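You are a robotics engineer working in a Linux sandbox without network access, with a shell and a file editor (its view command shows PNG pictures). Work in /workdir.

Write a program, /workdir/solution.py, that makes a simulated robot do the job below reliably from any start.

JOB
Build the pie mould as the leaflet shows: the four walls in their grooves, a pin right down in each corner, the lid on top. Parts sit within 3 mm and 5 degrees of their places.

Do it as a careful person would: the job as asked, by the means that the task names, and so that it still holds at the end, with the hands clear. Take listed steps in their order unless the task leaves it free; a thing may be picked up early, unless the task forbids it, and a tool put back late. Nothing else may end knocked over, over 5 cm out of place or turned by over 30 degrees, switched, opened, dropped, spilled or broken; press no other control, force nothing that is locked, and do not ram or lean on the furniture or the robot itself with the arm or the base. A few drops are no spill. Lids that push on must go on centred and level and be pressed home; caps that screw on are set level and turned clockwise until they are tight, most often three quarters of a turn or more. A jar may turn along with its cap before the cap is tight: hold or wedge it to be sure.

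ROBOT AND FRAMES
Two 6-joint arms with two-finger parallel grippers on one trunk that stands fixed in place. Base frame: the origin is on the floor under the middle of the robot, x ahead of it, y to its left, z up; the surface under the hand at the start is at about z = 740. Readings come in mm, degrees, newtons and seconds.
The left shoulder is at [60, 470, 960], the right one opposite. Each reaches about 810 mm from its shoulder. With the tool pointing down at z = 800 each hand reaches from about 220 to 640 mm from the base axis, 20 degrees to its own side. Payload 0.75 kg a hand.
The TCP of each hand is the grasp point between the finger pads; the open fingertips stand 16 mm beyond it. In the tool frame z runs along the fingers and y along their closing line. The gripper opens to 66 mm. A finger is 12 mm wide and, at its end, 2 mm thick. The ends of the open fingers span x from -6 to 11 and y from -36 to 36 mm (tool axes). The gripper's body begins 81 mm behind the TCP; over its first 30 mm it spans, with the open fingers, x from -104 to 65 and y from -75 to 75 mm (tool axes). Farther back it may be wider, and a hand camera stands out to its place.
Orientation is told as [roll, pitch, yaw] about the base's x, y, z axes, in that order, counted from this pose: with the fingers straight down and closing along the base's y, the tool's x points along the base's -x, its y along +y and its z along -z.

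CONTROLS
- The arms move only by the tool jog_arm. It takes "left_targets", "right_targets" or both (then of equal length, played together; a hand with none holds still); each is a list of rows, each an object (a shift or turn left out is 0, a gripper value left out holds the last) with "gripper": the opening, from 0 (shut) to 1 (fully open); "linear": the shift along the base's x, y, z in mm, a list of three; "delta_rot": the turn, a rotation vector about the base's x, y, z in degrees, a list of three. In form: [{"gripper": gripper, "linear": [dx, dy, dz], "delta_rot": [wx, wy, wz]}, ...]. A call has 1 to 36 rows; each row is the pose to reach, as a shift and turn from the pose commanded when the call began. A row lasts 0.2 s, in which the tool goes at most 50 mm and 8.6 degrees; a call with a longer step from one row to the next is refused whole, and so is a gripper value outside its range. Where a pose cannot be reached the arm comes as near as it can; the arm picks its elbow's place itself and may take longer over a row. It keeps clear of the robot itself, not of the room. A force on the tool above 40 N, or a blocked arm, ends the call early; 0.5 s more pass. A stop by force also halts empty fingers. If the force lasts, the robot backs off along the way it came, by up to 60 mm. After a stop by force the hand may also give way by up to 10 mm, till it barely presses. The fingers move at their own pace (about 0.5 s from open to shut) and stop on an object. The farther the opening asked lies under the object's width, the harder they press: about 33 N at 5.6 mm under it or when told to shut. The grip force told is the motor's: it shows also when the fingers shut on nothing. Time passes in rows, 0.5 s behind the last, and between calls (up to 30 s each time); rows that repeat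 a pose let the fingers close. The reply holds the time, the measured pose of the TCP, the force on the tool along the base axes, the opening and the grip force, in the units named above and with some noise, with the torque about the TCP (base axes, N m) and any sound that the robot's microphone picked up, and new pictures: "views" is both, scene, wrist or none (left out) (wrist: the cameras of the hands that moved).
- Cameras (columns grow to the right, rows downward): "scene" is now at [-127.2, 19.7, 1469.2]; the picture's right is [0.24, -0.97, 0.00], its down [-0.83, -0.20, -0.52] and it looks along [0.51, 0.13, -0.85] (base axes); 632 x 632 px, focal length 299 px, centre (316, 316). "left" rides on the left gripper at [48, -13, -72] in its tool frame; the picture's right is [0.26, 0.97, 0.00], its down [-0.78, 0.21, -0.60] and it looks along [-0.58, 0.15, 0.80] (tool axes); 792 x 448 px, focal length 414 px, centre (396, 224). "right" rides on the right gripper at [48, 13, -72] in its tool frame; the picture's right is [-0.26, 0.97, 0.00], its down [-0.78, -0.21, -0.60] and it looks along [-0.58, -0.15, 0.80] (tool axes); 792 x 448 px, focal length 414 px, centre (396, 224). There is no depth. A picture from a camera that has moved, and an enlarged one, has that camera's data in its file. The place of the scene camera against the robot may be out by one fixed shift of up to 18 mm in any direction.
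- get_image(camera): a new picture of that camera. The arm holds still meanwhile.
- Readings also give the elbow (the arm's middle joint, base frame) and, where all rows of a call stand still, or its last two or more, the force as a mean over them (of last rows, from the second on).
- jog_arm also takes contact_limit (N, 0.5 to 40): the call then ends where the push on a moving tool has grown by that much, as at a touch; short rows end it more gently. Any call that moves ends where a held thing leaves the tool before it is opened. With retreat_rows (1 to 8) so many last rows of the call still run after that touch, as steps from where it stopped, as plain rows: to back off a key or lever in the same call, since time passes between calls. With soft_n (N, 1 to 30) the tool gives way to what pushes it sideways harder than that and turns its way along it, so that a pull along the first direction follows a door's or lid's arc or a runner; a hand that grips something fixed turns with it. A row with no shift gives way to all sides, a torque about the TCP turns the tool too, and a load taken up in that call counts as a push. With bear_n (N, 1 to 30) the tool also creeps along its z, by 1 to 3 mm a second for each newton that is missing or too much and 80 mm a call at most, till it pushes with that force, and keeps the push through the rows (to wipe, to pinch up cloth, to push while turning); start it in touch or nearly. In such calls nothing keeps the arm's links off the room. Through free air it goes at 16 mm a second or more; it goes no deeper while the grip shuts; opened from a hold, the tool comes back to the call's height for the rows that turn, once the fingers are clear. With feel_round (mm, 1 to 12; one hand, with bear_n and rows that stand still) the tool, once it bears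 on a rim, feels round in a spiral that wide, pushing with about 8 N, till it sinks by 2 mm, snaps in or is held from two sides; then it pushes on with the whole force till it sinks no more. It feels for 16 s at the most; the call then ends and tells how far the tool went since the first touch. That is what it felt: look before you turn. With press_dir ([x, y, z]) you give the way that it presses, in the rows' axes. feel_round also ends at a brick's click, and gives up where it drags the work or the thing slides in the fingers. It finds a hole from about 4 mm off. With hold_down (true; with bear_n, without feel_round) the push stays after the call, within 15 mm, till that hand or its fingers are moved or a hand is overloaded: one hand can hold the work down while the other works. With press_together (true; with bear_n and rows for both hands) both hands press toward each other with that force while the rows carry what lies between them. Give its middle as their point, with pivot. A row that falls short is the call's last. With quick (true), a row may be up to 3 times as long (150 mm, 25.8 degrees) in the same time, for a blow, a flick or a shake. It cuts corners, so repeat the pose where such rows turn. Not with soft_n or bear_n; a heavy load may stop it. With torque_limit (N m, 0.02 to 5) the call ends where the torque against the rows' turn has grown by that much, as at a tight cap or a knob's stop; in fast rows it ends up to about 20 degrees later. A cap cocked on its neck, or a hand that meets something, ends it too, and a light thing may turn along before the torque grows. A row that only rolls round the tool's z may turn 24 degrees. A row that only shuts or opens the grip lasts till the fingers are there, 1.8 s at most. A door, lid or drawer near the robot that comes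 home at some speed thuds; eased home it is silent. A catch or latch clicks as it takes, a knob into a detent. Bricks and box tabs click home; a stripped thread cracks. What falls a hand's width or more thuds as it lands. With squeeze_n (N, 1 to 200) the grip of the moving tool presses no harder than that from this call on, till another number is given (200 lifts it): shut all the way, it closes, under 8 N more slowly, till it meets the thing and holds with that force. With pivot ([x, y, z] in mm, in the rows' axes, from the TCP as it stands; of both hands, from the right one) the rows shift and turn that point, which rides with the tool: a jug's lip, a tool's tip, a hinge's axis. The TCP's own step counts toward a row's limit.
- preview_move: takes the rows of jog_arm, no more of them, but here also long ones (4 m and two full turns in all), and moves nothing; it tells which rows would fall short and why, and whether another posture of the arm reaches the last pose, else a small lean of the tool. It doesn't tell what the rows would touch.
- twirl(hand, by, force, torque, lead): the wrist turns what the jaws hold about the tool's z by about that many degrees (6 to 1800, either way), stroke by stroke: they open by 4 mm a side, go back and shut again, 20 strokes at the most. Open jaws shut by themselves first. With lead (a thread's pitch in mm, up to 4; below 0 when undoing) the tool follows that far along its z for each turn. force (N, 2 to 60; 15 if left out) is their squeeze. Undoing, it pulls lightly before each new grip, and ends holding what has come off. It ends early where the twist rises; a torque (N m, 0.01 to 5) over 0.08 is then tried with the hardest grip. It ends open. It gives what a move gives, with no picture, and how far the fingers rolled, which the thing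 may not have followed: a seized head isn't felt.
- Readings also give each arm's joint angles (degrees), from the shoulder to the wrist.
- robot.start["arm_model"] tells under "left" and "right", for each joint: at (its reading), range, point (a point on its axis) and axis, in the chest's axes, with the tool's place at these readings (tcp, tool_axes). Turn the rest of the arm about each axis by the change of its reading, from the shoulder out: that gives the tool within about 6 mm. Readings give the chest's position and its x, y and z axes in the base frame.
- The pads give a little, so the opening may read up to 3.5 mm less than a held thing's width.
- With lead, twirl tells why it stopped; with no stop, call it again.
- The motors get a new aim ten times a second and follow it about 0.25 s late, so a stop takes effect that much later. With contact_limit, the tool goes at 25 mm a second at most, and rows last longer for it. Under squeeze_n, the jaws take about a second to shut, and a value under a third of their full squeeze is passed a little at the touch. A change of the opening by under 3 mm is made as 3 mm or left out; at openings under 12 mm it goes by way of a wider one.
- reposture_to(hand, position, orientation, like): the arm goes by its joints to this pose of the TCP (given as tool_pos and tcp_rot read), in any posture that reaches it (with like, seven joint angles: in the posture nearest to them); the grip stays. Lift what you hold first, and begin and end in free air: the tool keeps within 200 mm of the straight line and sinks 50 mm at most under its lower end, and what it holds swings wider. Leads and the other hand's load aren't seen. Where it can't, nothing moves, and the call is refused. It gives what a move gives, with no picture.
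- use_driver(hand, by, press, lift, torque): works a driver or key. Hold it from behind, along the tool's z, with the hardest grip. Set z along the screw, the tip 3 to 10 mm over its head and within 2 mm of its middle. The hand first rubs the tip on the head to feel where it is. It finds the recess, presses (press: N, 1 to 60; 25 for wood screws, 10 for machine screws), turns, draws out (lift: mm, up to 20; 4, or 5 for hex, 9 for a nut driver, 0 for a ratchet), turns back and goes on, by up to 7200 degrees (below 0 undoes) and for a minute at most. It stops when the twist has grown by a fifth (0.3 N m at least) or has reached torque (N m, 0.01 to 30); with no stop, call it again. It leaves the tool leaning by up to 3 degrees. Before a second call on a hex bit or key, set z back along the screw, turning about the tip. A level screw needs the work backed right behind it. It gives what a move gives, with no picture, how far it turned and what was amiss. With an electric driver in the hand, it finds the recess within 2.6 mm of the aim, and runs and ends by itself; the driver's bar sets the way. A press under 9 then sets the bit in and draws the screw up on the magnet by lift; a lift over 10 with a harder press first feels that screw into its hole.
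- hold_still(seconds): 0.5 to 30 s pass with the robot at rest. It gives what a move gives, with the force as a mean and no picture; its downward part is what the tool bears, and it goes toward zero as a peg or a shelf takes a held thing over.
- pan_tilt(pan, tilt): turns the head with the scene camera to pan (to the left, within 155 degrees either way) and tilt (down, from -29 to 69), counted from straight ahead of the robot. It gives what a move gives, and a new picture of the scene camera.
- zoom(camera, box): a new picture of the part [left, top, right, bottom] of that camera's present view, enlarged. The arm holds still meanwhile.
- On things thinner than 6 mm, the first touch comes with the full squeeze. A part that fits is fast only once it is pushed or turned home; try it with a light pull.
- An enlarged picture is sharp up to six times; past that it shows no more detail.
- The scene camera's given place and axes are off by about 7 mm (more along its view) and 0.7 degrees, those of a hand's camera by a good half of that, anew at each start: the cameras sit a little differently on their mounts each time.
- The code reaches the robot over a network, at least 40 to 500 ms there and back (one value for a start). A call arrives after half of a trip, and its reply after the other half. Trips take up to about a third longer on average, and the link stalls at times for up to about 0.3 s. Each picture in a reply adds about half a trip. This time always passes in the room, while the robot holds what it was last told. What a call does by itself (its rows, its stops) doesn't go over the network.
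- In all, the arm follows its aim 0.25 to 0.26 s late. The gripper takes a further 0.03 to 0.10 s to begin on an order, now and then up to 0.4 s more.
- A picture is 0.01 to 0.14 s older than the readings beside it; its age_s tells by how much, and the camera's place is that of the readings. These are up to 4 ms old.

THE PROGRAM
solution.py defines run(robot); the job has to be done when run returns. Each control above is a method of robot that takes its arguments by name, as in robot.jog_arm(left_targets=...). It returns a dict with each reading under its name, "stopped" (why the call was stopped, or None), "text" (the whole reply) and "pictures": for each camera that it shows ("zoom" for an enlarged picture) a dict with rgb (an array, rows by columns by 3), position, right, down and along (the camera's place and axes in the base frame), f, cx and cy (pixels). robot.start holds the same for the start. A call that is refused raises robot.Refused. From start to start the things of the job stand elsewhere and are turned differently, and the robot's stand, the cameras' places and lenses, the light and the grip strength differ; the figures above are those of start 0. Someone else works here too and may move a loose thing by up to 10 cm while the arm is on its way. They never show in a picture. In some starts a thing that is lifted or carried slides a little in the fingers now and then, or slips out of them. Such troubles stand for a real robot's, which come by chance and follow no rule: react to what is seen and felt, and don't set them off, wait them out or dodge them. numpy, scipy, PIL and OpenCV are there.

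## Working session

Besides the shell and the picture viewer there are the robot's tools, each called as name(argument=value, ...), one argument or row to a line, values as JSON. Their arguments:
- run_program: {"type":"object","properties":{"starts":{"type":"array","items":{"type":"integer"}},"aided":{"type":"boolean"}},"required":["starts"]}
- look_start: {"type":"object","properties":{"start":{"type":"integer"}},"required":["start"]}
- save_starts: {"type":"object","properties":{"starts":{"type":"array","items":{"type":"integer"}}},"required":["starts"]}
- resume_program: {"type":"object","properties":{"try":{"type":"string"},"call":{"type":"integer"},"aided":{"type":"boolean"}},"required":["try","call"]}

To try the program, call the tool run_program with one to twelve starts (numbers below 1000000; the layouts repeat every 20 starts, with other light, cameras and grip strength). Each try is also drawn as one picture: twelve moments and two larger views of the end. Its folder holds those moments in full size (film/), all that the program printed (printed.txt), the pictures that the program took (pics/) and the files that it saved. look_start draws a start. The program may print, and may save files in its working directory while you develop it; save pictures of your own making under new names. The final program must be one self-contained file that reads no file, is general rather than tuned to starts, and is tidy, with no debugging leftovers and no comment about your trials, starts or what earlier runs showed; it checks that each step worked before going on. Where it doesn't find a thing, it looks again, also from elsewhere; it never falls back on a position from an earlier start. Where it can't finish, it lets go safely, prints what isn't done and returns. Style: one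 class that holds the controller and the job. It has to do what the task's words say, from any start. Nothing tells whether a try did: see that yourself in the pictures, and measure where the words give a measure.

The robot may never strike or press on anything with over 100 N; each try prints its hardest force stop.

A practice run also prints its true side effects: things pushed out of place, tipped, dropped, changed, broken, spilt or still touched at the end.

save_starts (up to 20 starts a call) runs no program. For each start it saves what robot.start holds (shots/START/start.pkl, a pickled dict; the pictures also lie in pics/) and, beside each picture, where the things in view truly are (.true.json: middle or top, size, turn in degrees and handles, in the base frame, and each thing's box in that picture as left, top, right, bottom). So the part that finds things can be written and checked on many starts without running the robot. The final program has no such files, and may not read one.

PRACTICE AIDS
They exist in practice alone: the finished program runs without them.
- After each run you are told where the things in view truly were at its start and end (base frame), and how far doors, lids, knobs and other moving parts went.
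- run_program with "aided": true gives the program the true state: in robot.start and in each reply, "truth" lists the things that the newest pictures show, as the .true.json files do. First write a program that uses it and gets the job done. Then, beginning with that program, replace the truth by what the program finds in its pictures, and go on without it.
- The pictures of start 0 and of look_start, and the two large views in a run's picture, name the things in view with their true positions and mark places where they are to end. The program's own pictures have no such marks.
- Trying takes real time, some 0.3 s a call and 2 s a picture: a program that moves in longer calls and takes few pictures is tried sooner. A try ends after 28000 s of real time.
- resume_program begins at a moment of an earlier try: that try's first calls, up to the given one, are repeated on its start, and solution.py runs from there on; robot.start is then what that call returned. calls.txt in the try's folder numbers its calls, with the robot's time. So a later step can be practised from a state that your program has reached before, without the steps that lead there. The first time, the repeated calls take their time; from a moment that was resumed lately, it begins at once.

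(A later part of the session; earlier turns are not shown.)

```bash
cd /workdir; ls dev dev/src runs; wc -l dev/src/*; cat dev/src/a_geo.py
```

```text
dev:
an3.pkl
an3.py
an3b.py
an3c.py
ba1.py
ba2.py
ba_G.pkl
ba_init.pkl
chk.py
fing.py
fing0.pkl
fing2.py
kin.py
mont.py
sag.py
src
sub.py
t_dbg.py
t_fing.py
t_plan.py
vis0.py
x1.py
x2.py
x3.py
x4.py
x5.py
x_common.py
x_j.py

dev/src:
a_geo.py
b_est.py
c_move.py
d_job.py
z_run.py

runs:
002_start8
003_start0
004_start6
005_start11
005_start4
006_start11
007_start4
  407 dev/src/a_geo.py
  343 dev/src/b_est.py
  170 dev/src/c_move.py
  255 dev/src/d_job.py
    4 dev/src/z_run.py
 1179 total
"""Builds the pie mould: long walls, short walls, a pin in each corner, the lid.

Places are reckoned in the kit's frame (mm, degrees; origin on the board under the middle of
the mould's base, z up, y along the long grooves). One Kalman filter holds where the robot
stands, the errors of its joints and cameras, and the pose of every part; it is fed by fitting
the edges of simple models to the pictures. Grasps and routes are planned against the same
models, and every move is made in joint space with the joints' sag and friction allowed for.
"""
import functools
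import itertools
from types import SimpleNamespace as Record

import cv2
import numpy as np
from scipy.spatial import ConvexHull
from scipy.spatial.transform import Rotation

inv = np.linalg.inv
norm = np.linalg.norm
RAD = np.pi / 180


# ---------------------------------------------------------------- rigid poses

def pose(shift=(0, 0, 0), turn=(0, 0, 0)):
    """4 x 4 pose from a shift and a rotation vector."""
    T = np.eye(4)
    T[:3, :3] = cv2.Rodrigues(np.array(turn, float) * RAD)[0]
    T[:3, 3] = shift
    return T


def spin(axis, angle):
    return pose(turn=np.eye(3)[axis] * angle)


def turn_of(T):
    return Rotation.from_matrix(T[:3, :3]).as_rotvec(degrees=True)


def carry(T, points):
    return np.asarray(points) @ T[:3, :3].T + T[:3, 3]


def blend(A, B, share):
    """The pose that share of the straight way from A to B."""
    step = inv(A) @ B
    return A @ pose(step[:3, 3] * share, turn_of(step) * share)


def twists(points, axes):
    """Motion (shift at the origin, turn) for one degree about each of these lines."""
    return np.r_[np.cross(points, axes).T, np.transpose(axes)] * RAD


# ---------------------------------------------------------------- the arms

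HANDS = {'left': -1, 'right': 1}
OTHER = {'left': 'right', 'right': 'left'}
UPPER_ARM, FOREARM, WRIST_TO_TCP = np.array([59.55, 0, 300]), 300.0, 199.7
LOWEST = np.array([-168, -100, 19, -168, 7, -168])
HIGHEST = np.array([168, 69, 170, 168, 121, 168])
FRICTION = np.array([0.3, 0.8, 0.5, 0.25, 0.25, 0.25])     # half the dead band, degrees
SOFTNESS = np.array([0, 0.14, 0.14, 0, 0, 0])              # sag, degrees per N m
OPEN = 66.0
TOOL_DOWN = spin(1, 180)
PAD = np.array([4.0, 0, 10])                               # middle of the grip, tool frame
MOUNTS = {'left': pose((48.3, -12.75, -71.2), (-31.177, -23.949, 72.444)),
          'right': pose((48.24, 12.79, -71.6), (-25.679, -33.342, 100.795))}


def links(hand, q):
    """Frames at the six joints and at the TCP, relative to the shoulder."""
    side = HANDS[hand]
    waist = spin(2, side * q[0])
    shoulder = waist @ spin(1, q[1])
    elbow = shoulder @ pose(UPPER_ARM, (0, q[2], 0))
    roll = elbow @ pose((0, 0, FOREARM), (0, 0, side * q[3]))
    pitch = roll @ spin(1, q[4])
    twist = pitch @ spin(2, side * q[5])
    return np.array([waist, shoulder, elbow, roll, pitch, twist,
                     twist @ pose((0, 0, WRIST_TO_TCP))])


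def joint_lines(hand, frames):
    """A point on each joint's axis, and that axis."""
    signs = np.array([HANDS[hand], 1, 1, HANDS[hand], 1, HANDS[hand]])
    return frames[:6, :3, 3], frames[range(6), :3, [2, 1, 1, 2, 1, 2]] * signs[:, None]


def joints_for(hand, T, bend=1):
    """Joint angles for a TCP pose relative to the shoulder; a straight arm if it is too far."""
    side = HANDS[hand]
    wrist = T[:3, 3] - T[:3, 2] * WRIST_TO_TCP
    upper, crank = norm(UPPER_ARM), np.arctan2(UPPER_ARM[0], UPPER_ARM[2])
    span = np.clip(norm(wrist), 20, upper + FOREARM - 1e-6)
    heading = np.arctan2(wrist[1], wrist[0]) / RAD
    shoulder = (np.arctan2(norm(wrist[:2]), wrist[2]) - crank
                - np.arccos((upper ** 2 + span ** 2 - FOREARM ** 2) / (2 * upper * span))) / RAD
    elbow = (np.arccos((span ** 2 - upper ** 2 - FOREARM ** 2) / (2 * upper * FOREARM))
             + crank) / RAD
    M = (spin(2, heading) @ spin(1, shoulder + elbow)).T[:3, :3] @ T[:3, :3]
    return np.array([side * heading, shoulder, elbow,
                     side * np.arctan2(bend * M[1, 2], bend * M[0, 2]) / RAD,
                     bend * np.arccos(np.clip(M[2, 2], -1, 1)) / RAD,
                     side * np.arctan2(bend * M[2, 1], -bend * M[2, 0]) / RAD])


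def sag(hand, q):
    """How far the joints hang from their command under the arm's own weight."""
    frames = links(hand, q)
    points, axes = joint_lines(hand, frames)
    weights = [(points[2] / 2, 8, 1), ((points[2] + points[3]) / 2, 7, 2),
               (points[3] + 90 * frames[6, :3, 2], 9, 5)]
    torque = sum((np.cross(at - points, (0, 0, -newtons)) * axes).sum(1) * (np.arange(6) <= last)
                 for at, newtons, last in weights)
    return SOFTNESS * torque / 1000


def strain(q):
    """Cost of a posture: grows near the joints' stops, a straight elbow or a straight wrist."""
    if (q < LOWEST).any() or (q > HIGHEST).any():
        return np.inf
    room = np.minimum(q - LOWEST, HIGHEST - q) / (20, 5, 25, 30, 25, 15)
    return float((np.maximum(1 - room, 0) ** 2) @ (2, 3, 6, 2, 4, 1))


def tool_axes(heading, tilt, roll):
    """A tool that points down, tilted up toward the heading, and rolled about itself."""
    return spin(2, heading) @ spin(1, -tilt) @ TOOL_DOWN @ spin(2, roll)


# ---------------------------------------------------------------- models of things

def loop(outline):
    return np.stack([outline, np.roll(outline, -1, 0)], 1)


def circle(y, z, radius, count=20):
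    angle = np.arange(count) * 2 * np.pi / count
    return np.c_[radius * np.cos(angle), y + radius * np.sin(angle), np.full(count, z)]


def loft(near, far):
    """A convex piece between two outlines."""
    near, far = np.array(near, float), np.array(far, float)
    return Record(corners=np.r_[near, far], tubes=[],
                  edges=np.r_[loop(near), loop(far), np.stack([near, far], 1)])


def prism(outline, sweep):
    return loft(outline, np.add(outline, sweep))


def rectangle(xs, ys, z):
    return [(xs[0], ys[0], z), (xs[1], ys[0], z), (xs[1], ys[1], z), (xs[0], ys[1], z)]


def box(xs, ys, zs):
    return loft(rectangle(xs, ys, zs[0]), rectangle(xs, ys, zs[1]))


def tube(y, radius, zs, rings):
    """An upright cylinder; rings are the (height, radius) of its visible circles."""
    return Record(corners=np.r_[circle(y, zs[0], radius, 12), circle(y, zs[1], radius, 12)],
                  tubes=[(y, radius, zs)],
                  edges=np.reshape([loop(circle(y, z, r * 1.008)) for z, r in rings], (-1, 2, 3)))


def model(pieces, grow=-0.15, probes=True):
    """Edges for the cameras, and bounding planes and probe points for clearances."""
    planes = [np.unique(ConvexHull(p.corners).equations.round(6), axis=0) for p in pieces]
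    most = max(map(len, planes))
    planes = np.array([np.resize(p, (most, 4)) for p in planes]) - (0, 0, 0, grow)
    corners = np.concatenate([p.corners for p in pieces])
    lines = np.concatenate([np.stack(np.split(p.corners, 2), 1)[::3] if p.tubes else p.edges
                            for p in pieces])
    points = [np.linspace(a, b, 2 + int(norm(b - a) / max(8, 3 * grow))) for a, b in lines]
    centre = (corners.min(0) + corners.max(0)) / 2
    return Record(edges=np.concatenate([p.edges for p in pieces]), planes=planes, grow=grow,
                  tubes=[t for p in pieces for t in p.tubes], corners=corners, centre=centre,
                  points=np.unique(np.concatenate(points).round(1), axis=0) if probes else None,
                  radius=norm(corners - centre, axis=1).max() + grow)


RACKS = [(-105, 235), (-165, 235), (-45, 295), (-45, 173)]


def kit_model():
    """The board with the mould's base, its grooves, the wall racks and the pin block."""
    plate = box((-53.2, 53.2), (-103.35, 103.35), (0, 2.9))
    plate.edges = plate.edges[4:8]
    pieces = [plate, box((-200.7, 138), (-344.8, 344.8), (-9.2, 0)),
              box((-177.3, -153.1), (-325.8, -150.1), (0, 30.3))]
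    rail = [(1.8, 4), (5.8, 4), (5.8, 14), (3.8, 14), (1.8, 11)]
    for a, b in itertools.product((-1, 1), repeat=2):
        pieces += [prism([(40 * a + b * u, -76, z) for u, z in rail], (0, 152, 0)),
                   prism([(-27, 90 * a + b * u, z) for u, z in rail], (54, 0, 0)),
                   prism([(40 * a - 5, b * (94.3 + u), z) for u, z in rail], (10, 0, 0))]
    for (x, y), b in itertools.product(RACKS, (-1, 1)):
        pieces.append(box((x + 3.9 * b, x + 10 * b), (y - 25, y + 25), (0, 14)))
    return model(pieces, probes=False)


def wall_pieces(half, knuckle_zs, chamfer):
    end = half - 6.2
    outline = [(-end, 0), (end, 0), (end, 72 - chamfer), (end - chamfer, 72),
               (chamfer - end, 72), (-end, 72 - chamfer)]
    rings = [(knuckle_zs[0], 5.5), (knuckle_zs[1], 5.5), (knuckle_zs[1], 4.1)]
    return [prism([(-1.55, y, z) for y, z in outline], (3.1, 0, 0)),
            tube(-half, 5.5, knuckle_zs, rings), tube(half, 5.5, knuckle_zs, rings)]


def lid_pieces():
    half = [(42.7, 74.2), (23.9, 92.8), (-23.9, 92.8), (-42.7, 74.2)]
    plug = box((-30, 30), (-80, 80), (0, 8))
    plug.edges = plug.edges[:0]
    return [prism([(s * x, s * y, 8) for s in (1, -1) for x, y in half], (0, 0, 9)), plug,
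            tube(0, 7.6, (17, 28.3), [(17, 7.6)]),
            tube(0, 13.7, (28.3, 40.5), [(28.3, 13.7), (40.5, 13.7)])]


PIECES = {'long': wall_pieces(90, (0, 36), 2), 'short': wall_pieces(40, (36.5, 72), 0.01),
          'pin': [tube(0, 2, (0, 65), [(0.5, 1.9)]), tube(0, 6.4, (65, 80), [(65, 6.4), (80, 6.4)])],
          'lid': lid_pieces()}
MODELS = {kind: model(pieces) for kind, pieces in PIECES.items()}
KIT = kit_model()
LID_MARGIN = model([box((-53, 53), (-103, 103), (2, 40))])
ROOM = model([box((-1200, 1200), (-1200, 1200), (-200, -12)),          # the table
              box((240, 1200), (-1200, 1200), (-12, 600))],            # the leaflet and beyond
             probes=False)
COLUMN = model([tube(0, 85, (-220, 45), [])], probes=False)
UPPER = model([box((-30, 30), (-35, 35), (0, 320)), box((0, 85), (-35, 35), (275, 325))], 5)
FORE = model([box((-25, 25), (-30, 30), (0, 325))], 5)


@functools.lru_cache(None)
def palm_model(hand):
    """The gripper's body: rail, motor, wrist, bracket and camera."""
    y = MOUNTS[hand][1, 3]
    return model([box((-30, 25), (-75, 75), (-111, -81)), box((-32, 32), (-35, 35), (-200, -111)),
                  box((-104, -30), (-23, 23), (-140, -84)),
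                  box((34, 65), (y - 16, y + 16), (-105, -62))], 4)


@functools.lru_cache(None)
def finger_model(gap):
    pieces = []
    for side in (-1, 1):
        tip, waist, root = [rectangle(xs, side * (gap / 2 + np.array(ys)), z) for xs, ys, z in (
            ((-1.1, 8.9), (0.2, 2), 16), ((-15.1, 17), (4, 19), -24), ((-28, 33), (4, 28), -50))]
        pieces += [loft(tip, waist), loft(waist, root), prism(root, (0, 0, -31))]
    return model(pieces, 0.5)


def fingertip_outline():
    """The edges that the open fingers show to their own camera."""
    edges = []
    for side in (-1, 1):
        x_near, x_far, y = 8.92, -1.06, OPEN / 2 + 0.23
        edges += [np.array(line) * (1, side, 1) for line in (
            [(x_near, y, 16), (x_far, y, 16)], [(x_far, y, 16), (-15, y + 3.76, -24)],
            [(x_near, y + 1.78, 16), (14, y + 12.46, -9)])]
    return Record(edges=np.array(edges), tubes=[])


FINGERTIPS = fingertip_outline()

# name: kind, where the kit keeps it, where it belongs; in the leaflet's order
PARTS = {'far long wall': ('long', pose((*RACKS[0], 0)), pose((40, 0, 4))),
         'near long wall': ('long', pose((*RACKS[1], 0)), pose((-40, 0, 4))),
         'left short wall': ('short', pose((*RACKS[2], 0)), pose((0, 90, 4), (0, 0, 90))),
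         'right short wall': ('short', pose((*RACKS[3], 0)), pose((0, -90, 4), (0, 0, 90))),
         'far left pin': ('pin', pose((-165.5, -170, 0)), pose((40, 90, 11))),
         'near left pin': ('pin', pose((-165.5, -215.2, 0)), pose((-40, 90, 11))),
         'far right pin': ('pin', pose((-165.5, -260.3, 0)), pose((40, -90, 11))),
         'near right pin': ('pin', pose((-165.5, -305.5, 0)), pose((-40, -90, 11))),
         'lid': ('lid', pose((-70, -235, 0)), pose((0, 0, 68)))}


def clearance(a, pose_a, b, pose_b):
    """A lower bound for the distance between two models; below zero where they overlap."""
    M = inv(pose_b) @ pose_a
    coarse = (b.planes @ np.append(carry(M, a.centre), 1)).max(1) - a.radius
    if coarse.min() > 40:
        return coarse.min()
    least = np.inf
    for probe, planes, T in ((a, b.planes[coarse <= 40], M), (b, a.planes, inv(M))):
        if probe.points is not None:
            depth = planes[..., :3] @ carry(T, probe.points).T + planes[..., 3:]
            least = min(least, depth.max(1).min() - probe.grow)
    return least


def hidden(shape, eye, points):
    """Which points the model hides from the eye (all in the model's frame)."""
    rays = points - eye
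    share = np.clip(rays @ (shape.centre - eye) / (rays * rays).sum(1), 0, 1)
    near = norm(eye + share[:, None] * rays - shape.centre, axis=1) < shape.radius
    height = shape.planes @ np.append(eye, 1)
    outside = height.max(1) > 0
    if near.any() and outside.any():
        slope = shape.planes[outside, :, :3] @ rays[near].T
        crossing = -height[outside, :, None] / np.where(slope == 0, 1e-12, slope)
        enter = np.where(slope < 0, crossing, 0).max(1)
        leave = np.where(slope >= 0, crossing, 1).min(1)
        near[near] = (np.maximum(enter, 0) < np.minimum(leave, 1)).any(0)
        return near
    return np.zeros(len(points), bool)


def outline(shape, eye):
    """The model's edges, with the sides of its cylinders as the eye sees them."""
    lines = [shape.edges]
    for y, radius, zs in shape.tubes:
        toward = np.arctan2(eye[1] - y, eye[0])
        aside = np.arccos(min(1, radius / np.hypot(eye[0], eye[1] - y)))
        lines += [[[(radius * np.cos(a), y + radius * np.sin(a), z) for z in zs]]
                  for a in (toward - aside, toward + aside)]
    return np.concatenate(lines)


# ---------------------------------------------------------------- edges in pictures

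BINS, BORDER = 12, 128


def make_view(camera, picture):
    tones = cv2.GaussianBlur(2 * np.sqrt(picture['rgb'].astype(np.float32) + 12), (0, 0), 0.8)
    return Record(camera=camera, f=picture['f'], centre=np.array([picture['cx'], picture['cy']]),
                  size=np.array(tones.shape[1::-1]), maps=None,
                  gx=cv2.Scharr(tones, -1, 1, 0) / 32, gy=cv2.Scharr(tones, -1, 0, 1) / 32)


def pixels(view, points):
    return view.centre + view.f * points[..., :2] / np.maximum(points[..., 2:], 1)


def image_normals(view, points, directions):
    along = pixels(view, points + 0.05 * directions) - pixels(view, points)
    return along[:, ::-1] * (-1, 1) / (norm(along, axis=1)[:, None] + 1e-12)


def spread_along(view, lines, step, margin):
    """Points, step pixels apart, on those stretches of the lines (camera frame) in view."""
    low, high = view.centre + margin, view.size - view.centre + margin
    sides = np.array([(view.f, 0, low[0]), (-view.f, 0, high[0]),
                      (0, view.f, low[1]), (0, -view.f, high[1])])
    a, b = lines[:, 0] @ sides.T, lines[:, 1] @ sides.T
    cut = a / np.where(a == b, 1e-12, a - b)
    first = np.where(a < 0, np.where(b < 0, 2, cut), 0).max(1)
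    last = np.where(b < 0, cut, 1).min(1)
    run = lines[:, 1] - lines[:, 0]
    length = norm(pixels(view, lines[:, 0] + last[:, None] * run)
                  - pixels(view, lines[:, 0] + first[:, None] * run), axis=1)
    count = np.where(last > first, length / step + np.arange(len(lines)) * 0.618 % 1, 0).astype(int)
    line = np.repeat(np.arange(len(lines)), count)
    rank = np.arange(len(line)) - (np.cumsum(count) - count)[line]
    share = first[line] + (rank + 0.5) / count[line] * (last - first)[line]
    return lines[line, 0] + share[:, None] * run[line], run[line] / norm(run[line], axis=1)[:, None]


def edge_peaks(view, spots, normals, reach=12):
    """Offsets and strengths of the like-directed edges along each spot's normal."""
    tangents = normals[:, ::-1] * (1, -1)
    offsets = np.arange(-reach, reach + 1)
    gx = gy = 0
    for aside in (-1.5, 0, 1.5):
        at = ((spots + aside * tangents - 0.5)[:, None]
              + offsets[:, None] * normals[:, None]).astype(np.float32)
        gx = gx + cv2.remap(view.gx, at, None, cv2.INTER_LINEAR) / 3
        gy = gy + cv2.remap(view.gy, at, None, cv2.INTER_LINEAR) / 3
    across, along = [norm(gx * d[:, 0, None, None] + gy * d[:, 1, None, None], axis=2)
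                     for d in (normals, tangents)]
    before, here, after = across[:, :-2], across[:, 1:-1], across[:, 2:]
    peak = (here > before) & (here >= after)
    power = np.maximum(here - 2 * along[:, 1:-1], 0) ** 2
    fine = 0.5 * (before - after) / np.minimum(before - 2 * here + after, -1e-6)
    return offsets[1:-1] + peak * fine, peak * power / (power + 0.25)


def edge_maps(view):
    """Half-size maps, one for each direction, of how much edge there is beyond the clutter."""
    if view.maps is None:
        xx, xy, yy = [(a * b).sum(2) for a, b in
                      ((view.gx, view.gx), (view.gx, view.gy), (view.gy, view.gy))]
        maps = []
        for angle in np.arange(BINS) * np.pi / BINS:
            c, s = float(np.cos(angle)), float(np.sin(angle))
            across = np.abs(c * c * xx + 2 * c * s * xy + s * s * yy)
            power = np.maximum(np.sqrt(across) - 2 * np.sqrt(np.abs(xx + yy - across)), 0) ** 2
            half = cv2.resize(power / (power + 0.5), (view.size // 2).tolist(), interpolation=cv2.INTER_AREA)
            maps.append(cv2.GaussianBlur(half, (0, 0), 0.75)
                        - 0.7 * cv2.GaussianBlur(half, (0, 0), 3.75))
        view.maps = np.pad(maps, ((0, 0), (BORDER, BORDER), (BORDER, BORDER)))
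    return view.maps


def best_shift(view, spots, normals, radius):
    """The shift, within the radius, that lays the spots best on edges, and its merit."""
    r = int(radius // 2)
    windows = np.lib.stride_tricks.sliding_window_view(edge_maps(view), (2 * r + 1,) * 2, (1, 2))
    bins = np.round(np.arctan2(normals[:, 1], normals[:, 0]) * BINS / np.pi).astype(int) % BINS
    cell = np.clip(spots // 2, r - BORDER, view.size // 2 + BORDER - r - 1).astype(int) + BORDER - r
    merit = windows[bins, cell[:, 1], cell[:, 0]].sum(0)
    row, column = np.unravel_index(merit.argmax(), merit.shape)
    return merit.max(), 2.0 * np.array([column - r, row - r])
```

```bash
cd /workdir; cat dev/src/b_est.py
```

```text
# ---------------------------------------------------------------- grasps and viewpoints

STILL = np.eye(4)
HEADINGS = {'long': (-90, 90), 'short': (-90, 90),
            'pin': range(0, 360, 15), 'lid': range(0, 360, 15)}
# (y and z on the part, its width there, cost)
GRIP_SPOTS = {'long': [(y, 60, 3, (y / 28) ** 2) for y in range(-60, 61, 10)],
              'short': [(y, z, 3, (y / 16) ** 2 + (z - 61) / 3) for y in range(-21, 22, 7)
                        for z in (61, 65)] + [(y, 61, 11, 6) for y in (-40, 40)],
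              'pin': [(0, 74, 13, 0), (0, 48, 4, 3)], 'lid': [(0, 33, 27, 0)]}
RISE = {'long': 10, 'short': 10, 'pin': 65, 'lid': 15}     # from its seat till a part is free
# ways out of a tight place: mm straight up, back along the fingers, and up by the shoulder joint
DETOURS = [(0, 0, 0), (30, 0, 0), (0, 50, 0), (0, 0, 45), (65, 0, 0), (0, 0, 85), (0, 110, 0),
           (110, 0, 0), (0, 0, 140), (70, 90, 0), (0, 0, 250), (0, 120, 250)]
DRIFT = np.array([0.6, 0.6, 0.6, 0.16, 0.16, 0.16])        # what the arm model leaves unexplained


def raised(T, height, aside=0):
    return pose((0, aside, height)) @ T


def outward(part):
    """A short wall comes in from outside along y, between the round knuckles, which guide it."""
    kind, _, seat = PARTS[part]
    return np.sign(seat[1, 3]) if kind == 'short' else 0


@functools.lru_cache(None)
def grasps(kind):
    """Tool poses in the part's frame. Those of one family differ only by the part's symmetry."""
    found, bulges = [], model(PIECES[kind][1:])
    for (y, z, width, cost), tilt, roll, heading in itertools.product(
            GRIP_SPOTS[kind], range(0, 66, 5), (0, 180), HEADINGS[kind]):
        T = pose((0, y, z)) @ tool_axes(heading, tilt, roll) @ pose(-PAD)
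        if width > 10 or clearance(finger_model(3), T, bulges, STILL) > 1:
            family = (y * heading, z, tilt, roll, heading % 180 * (kind == 'lid'))
            found.append(Record(T=T, width=width, cost=cost + (tilt / 35) ** 2, family=family,
                                index=len(found), back=carry(T, (0, 0, -90))))
    return found


def viewpoint(hand, target, distance, heading, tilt):
    """The tool pose from which its camera sees the target between the fingertips."""
    axes = tool_axes(heading, tilt, 0)
    return pose(target - carry(axes @ MOUNTS[hand], (0, -0.1 * distance, distance))) @ axes


def cheapest(options, surcharge, patience=np.inf):
    """The least total of a (cost, ...) option and its surcharge, and that option or None.

    Surcharges are slow to reckon; the search ends after so many that were no better.
    """
    least, best, waited = np.inf, None, 0
    for cost, *option in sorted(options, key=lambda option: option[0]):
        if cost >= least or best and waited > patience:
            break
        total = cost + surcharge(*option)
        waited += 1
        if total < least:
            least, best, waited = total, option, 0
    return least, best


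class MouldBuilder:
    """The estimate of the scene, the control of the arms and the job."""

    def __init__(self, robot):
        self.robot = robot
        self.random = np.random.default_rng(0)
        self.lenses = {camera: make_view(camera, picture)
                       for camera, picture in robot.start['pictures'].items()}
        # Each frame is parent @ before @ (six numbers of the state) @ after.
        self.tree = {'stand': ('kit', STILL, pose((-500, 0, -752))),
                     'scene camera': ('stand', STILL, STILL)}
        spreads = {'stand': (100, 100, 3, 0.1, 0.1, 6), 'scene camera': (10, 10, 12, 0.7, 0.7, 0.7)}
        for hand, side in HANDS.items():
            for name, parent, before, spread in (
                    (' base', 'stand', pose((60, -470 * side, 960)), (4, 4, 4, 0.1, 0.1, 0.1)),
                    (' joints', hand + ' base', STILL, (0.8, 0.8, 0.8, 2, 2, 2.5)),
                    ('', hand + ' joints', STILL, DRIFT),
                    (' camera', hand, MOUNTS[hand], (3, 3, 7, 0.3, 0.3, 0.3))):
                self.tree[hand + name], spreads[hand + name] = (parent, before, STILL), spread
        for part, (_, home, _) in PARTS.items():
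            self.tree[part], spreads[part] = ('kit', home, STILL), (1, 1, 0.2, 0.7, 0.7, 0.7)
        self.block = {name: slice(6 * i, 6 * i + 6) for i, name in enumerate(self.tree)}
        self.x = np.zeros(6 * len(self.tree))
        self.P = np.diag(np.concatenate([spreads[name] for name in self.tree]) ** 2.0)
        self.q, self.gap, self.aim = {}, {}, {}
        self.lead = {hand: np.array([-FRICTION, FRICTION]) for hand in HANDS}
        self.read(robot.start)

    # ------------------------------------------------------------ the estimate

    def frame(self, name, x=None):
        """The pose of a frame of the tree in the kit's frame."""
        if name == 'kit':
            return STILL
        parent, before, after = self.tree[name]
        own = (self.x if x is None else x)[self.block[name]]
        if name.endswith(' joints'):
            hand = name.split()[0]
            return self.frame(parent, x) @ links(hand, self.q[hand] + own)[-1]
        return self.frame(parent, x) @ before @ pose(own[:3], own[3:]) @ after

    def motion(self, name, x):
        """How a frame moves for each number of the state."""
        J = np.zeros((6, len(x)))
        while name != 'kit':
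            parent, before, _ = self.tree[name]
            own, columns = x[self.block[name]], J[:, self.block[name]]
            T = self.frame(parent, x) @ before
            if name.endswith(' joints'):
                hand = name.split()[0]
                columns[:] = twists(*joint_lines(hand, T @ links(hand, self.q[hand] + own)))
            else:
                columns[:3, :3] = T[:3, :3]
                T = T @ pose(own[:3], own[3:])
                columns[:, 3:] = twists(T[:3, 3], T[:3, :3].T)
            name = parent
        return J

    def doubt(self, name, spread, keep=1.0):
        """Keeps that share of what is known of a frame's own numbers, and adds a spread."""
        block = self.block[name]
        self.x[block] *= keep
        self.P[block] *= keep
        self.P[:, block] *= keep
        self.P[block, block] += np.diag(np.square(spread))

    def attach(self, part, parent, spread, T=None):
        """Lets a part rest on the kit or ride with a hand; the spread is about its middle or grip."""
        local = inv(self.frame(parent)) @ (self.frame(part) if T is None else T)
        before = pose(PAD) if parent in HANDS else pose(local[:3, 3])
        self.tree[part] = (parent, before, inv(before) @ local)
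        self.doubt(part, spread, keep=0)

    def holder(self, part):
        parent = self.tree[part][0]
        return parent if parent in HANDS else None

    def read(self, reply):
        """Takes over the joint angles (from the TCP, which reads more finely) and the openings."""
        for hand, side in HANDS.items():
            T = pose(np.subtract(reply[hand + '_tool_pos'], (60, -470 * side, 960)))
            T[:3, :3] = Rotation.from_euler('xyz', reply[hand + '_tcp_rot'], degrees=True).as_matrix()
            q = joints_for(hand, T @ TOOL_DOWN, 1 if reply[hand + '_joint angles'][5] >= 0 else -1)
            keep = np.exp(-norm(q - self.q.get(hand, q)) / 80)
            self.doubt(hand, DRIFT * np.sqrt(1 - keep ** 2), keep)
            self.q[hand], self.gap[hand] = q, reply[hand + '_finger_gap']

    def tool_at(self, hand, q):
        """Where the tool truly is at these joint readings."""
        drift = self.x[self.block[hand]]
        return (self.frame(hand + ' base') @ links(hand, q + self.x[self.block[hand + ' joints']])[-1]
                @ pose(drift[:3], drift[3:]))

    def solve(self, hand, T):
        """The joint readings at which the tool truly is at T."""
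        drift = self.x[self.block[hand]]
        local = inv(self.frame(hand + ' base')) @ T @ inv(pose(drift[:3], drift[3:]))
        return joints_for(hand, local) - self.x[self.block[hand + ' joints']]

    def arm_bodies(self, hand, q=None, gap=None):
        """Fingers, palm, forearm and upper arm, each as (model, pose)."""
        q = self.q[hand] if q is None else q
        gap = self.gap[hand] if gap is None else gap
        frames = self.frame(hand + ' base') @ links(hand, q + self.x[self.block[hand + ' joints']])
        tool = self.tool_at(hand, q)
        return [(finger_model(max(round(gap), 0)), tool), (palm_model(hand), tool),
                (FORE, frames[2]), (UPPER, frames[1])]

    def shape(self, name):
        return KIT if name == 'kit' else FINGERTIPS if name in HANDS else MODELS[PARTS[name][0]]

    # ------------------------------------------------------------ seeing

    def take(self, camera, point=None, scale=0.45):
        """A picture; enlarged round the point to about so many mm a pixel, if one is given."""
        lens = self.lenses[camera]
        if point is not None:
            local = carry(inv(self.frame(camera + ' camera')), point)
            zoom = min(6, local[2] / lens.f / scale)
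            if zoom > 1.2:
                half = lens.size / 2 / zoom
                middle = np.clip(pixels(lens, local), half, lens.size - half)
                corners = np.r_[middle - half, middle + half].round().astype(int).tolist()
                return make_view(camera, self.robot.zoom(camera=camera, box=corners)['pictures']['zoom'])
        return make_view(camera, self.robot.get_image(camera=camera)['pictures'][camera])

    def samples(self, view, names, x, step=5, margin=-3):
        """Points on the visible edges of the named frames' models."""
        camera = self.frame(view.camera + ' camera', x)
        blockers = [(self.shape(name), self.frame(name, x)) for name in ('kit', *PARTS)]
        blockers += self.arm_bodies('left') + self.arm_bodies('right')
        owners, points, directions = [], [], []
        for i, name in enumerate(names):
            M = inv(camera) @ self.frame(name, x)
            lines = carry(M, outline(self.shape(name), inv(M)[:3, 3]))
            spots, along = spread_along(view, lines, step, margin)
            owners.append(np.full(len(spots), i))
            points.append(spots)
            directions.append(along)
        owners, points, directions = map(np.concatenate, (owners, points, directions))
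        seen = np.ones(len(points), bool)
        for shape, T in blockers if view.camera not in names else ():
            M = inv(T) @ camera
            seen[seen] = ~hidden(shape, M[:3, 3], carry(M, points[seen]))
        return Record(view=view, names=names, x=x, owners=owners[seen], points=points[seen],
                      directions=directions[seen], spots=pixels(view, points[seen]),
                      normals=image_normals(view, points[seen], directions[seen]))

    def moved(self, sample, x):
        """The sample's spots and normals at another state."""
        points, directions = sample.points.copy(), sample.directions.copy()
        camera = sample.view.camera + ' camera'
        old, new = self.frame(camera, sample.x), inv(self.frame(camera, x))
        for i, name in enumerate(sample.names):
            M, own = new @ self.frame(name, x) @ inv(self.frame(name, sample.x)) @ old, sample.owners == i
            points[own], directions[own] = carry(M, points[own]), directions[own] @ M[:3, :3].T
        return pixels(sample.view, points), image_normals(sample.view, points, directions)

    def slopes(self, sample, x):
        """How far each spot moves along its normal for each number of the state."""
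        camera = sample.view.camera + ' camera'
        T, depth = self.frame(camera, sample.x), sample.points[:, 2:]
        inward = (sample.normals * sample.points[:, :2]).sum(1, keepdims=True) / depth
        pull = (np.c_[sample.normals, -inward] * sample.view.f / depth) @ T[:3, :3].T
        lever = np.c_[pull, np.cross(carry(T, sample.points), pull)]
        J = -lever @ self.motion(camera, x)
        for i, name in enumerate(sample.names):
            J[sample.owners == i] += lever[sample.owners == i] @ self.motion(name, x)
        return J

    def posterior(self, x, J, offsets, weights):
        """State and covariance, given offsets measured from where the spots lie at x."""
        live = np.flatnonzero(np.abs(J).max(0) > 1e-9)
        J, P = J[:, live], self.P[np.ix_(live, live)]
        information = J.T @ (J * weights[:, None])
        gain = self.P[:, live] @ inv(np.eye(len(live)) + information @ P)
        return (self.x + gain @ (J.T @ (weights * (offsets + J @ (x - self.x)[live]))),
                self.P - gain @ information @ self.P[live])

    def guesses(self, view, names, most):
        """States, drawn from the estimate's spread, at which the models lie well on the view."""
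        sample = self.samples(view, names, self.x, step=7, margin=20)
        if len(sample.spots) < 15:
            return []
        draws = 1.2 * self.random.standard_normal((most, len(self.x))) @ np.linalg.cholesky(
            self.P + 1e-8 * np.eye(len(self.x))).T
        trial = np.array([self.moved(sample, self.x + draw)[0] - sample.spots for draw in draws[:20]])
        shifts = trial.mean(1)
        narrow, wide = np.sqrt(np.abs(np.linalg.eigvalsh(shifts.T @ shifts / len(shifts))))
        warp = (trial - shifts[:, None]).std()
        if wide + warp < 1.5:
            return []
        radius = np.clip(2.5 * narrow + 2, 4, 56)
        left_over = max(0, 1 - radius / (2.5 * wide))
        found = []
        for draw in draws[:int(20 + 6 * (warp + left_over * wide / 3) ** 2)]:
            spots, normals = self.moved(sample, self.x + draw)
            back = (sample.spots - spots).mean(0) * (1 - left_over)
            merit, shift = best_shift(view, spots + back, normals, radius)
            found.append((merit, self.x + draw, spots + back + shift))
        states, taken = [], []
        for _, x, wanted in sorted(found, key=lambda guess: -guess[0]):
            if all(norm(wanted - other, axis=1).mean() > 2 for other in taken):
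                for _ in range(2):
                    offsets = ((wanted - self.moved(sample, x)[0]) * sample.normals).sum(1)
                    x = self.posterior(x, self.slopes(sample, x), offsets, np.full(len(offsets), 0.1))[0]
                states.append(x)
                taken.append(wanted)
            if len(states) == 5:
                break
        return states

    def refine(self, views, names, x):
        """Draws the models' edges onto those in the views, starting at the state x."""
        for blurs in ((3, 2.5, 2, 1.5, 1.2, 1), (1.3, 1, 1)):
            samples = [s for s in (self.samples(view, names, x) for view in views) if len(s.spots)]
            if not samples:
                return Record(merit=-np.inf, quality=0, count=0)
            J = np.concatenate([self.slopes(sample, x) for sample in samples])
            peaks, strengths = map(np.concatenate, zip(*(
                edge_peaks(s.view, s.spots, s.normals) for s in samples)))
            rough = np.concatenate([0.12 * s.view.f / s.points[:, 2] for s in samples])
            origin = x
            for blur in np.repeat(blurs, 2):
                variance = blur ** 2 + rough ** 2
                miss = peaks - (J @ (x - origin))[:, None]
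                shares = strengths * np.exp(-miss ** 2 / (2 * variance[:, None]))
                support = shares.sum(1) + 1e-9
                x, P = self.posterior(origin, J, (shares * peaks).sum(1) / support,
                                      support / (support + 0.15) / (3 * variance))
        scores = np.log1p(support / 0.15)
        surprise = (x - self.x) @ np.linalg.solve(self.P + 1e-8 * np.eye(len(x)), x - self.x)
        return Record(x=x, P=(P + P.T) / 2, quality=scores.mean(), count=len(scores),
                      merit=(scores - 0.6).sum() - 0.7 * surprise)

    def fit(self, views, names, need=0.9, most=400):
        """Updates the estimate from the views, if the named models are there to be seen."""
        starts = [self.x] + [x for view in views for x in self.guesses(view, names, most)]
        best = max((self.refine(views, names, x) for x in starts), key=lambda result: result.merit)
        good = best.quality > need and best.count >= 20 and best.merit > 0
        if good:
            self.x, self.P = best.x, best.P
        return good

    def landmarks(self, without=None):
        """The kit and the parts that lie at well-known places on it."""
        return ['kit'] + [part for part in PARTS if part != without and not self.holder(part)
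                          and np.trace(self.P[self.block[part], self.block[part]][:3, :3]) < 9]

    def look(self, part):
        """Pictures from the cameras that see the part, each fitted to the things round it."""
        middle = carry(self.frame(part), self.shape(part).centre)
        if self.holder(part):
            middle[2] -= 25
        views = []
        for camera, lens in self.lenses.items():
            seen = self.samples(lens, [part], self.x, step=2)
            length = 2 * seen.points[:, 2].sum() / lens.f
            if camera == 'scene' or length > 50:
                views.append(self.take(camera, middle))
                self.fit(views[-1:], self.landmarks(without=part))
        return views

    def find_kit(self):
        """Finds the kit with the head camera, which then stays as it is."""
        for pan, widen in ((0, 0), (25, 40), (-25, 40), (0, 80)):
            reply = self.robot.pan_tilt(pan=pan, tilt=50)
            picture = reply['pictures']['scene']
            u, _, v = np.linalg.svd(np.c_[picture['right'], picture['down'], picture['along']])
            given = pose(picture['position'])
            given[:3, :3] = u @ v
            self.tree['scene camera'] = ('stand', given, STILL)
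            self.doubt('stand', (widen, widen, 0, 0, 0, widen / 2))
            for view in (make_view('scene', picture),):
                if (self.fit([view], ['kit', *PARTS], need=0.7, most=2500)
                        and self.fit([self.take('scene', (-40, 0, 0), 1.2)], ['kit', *PARTS])):
                    return
        raise LookupError('the kit is not to be seen')
```

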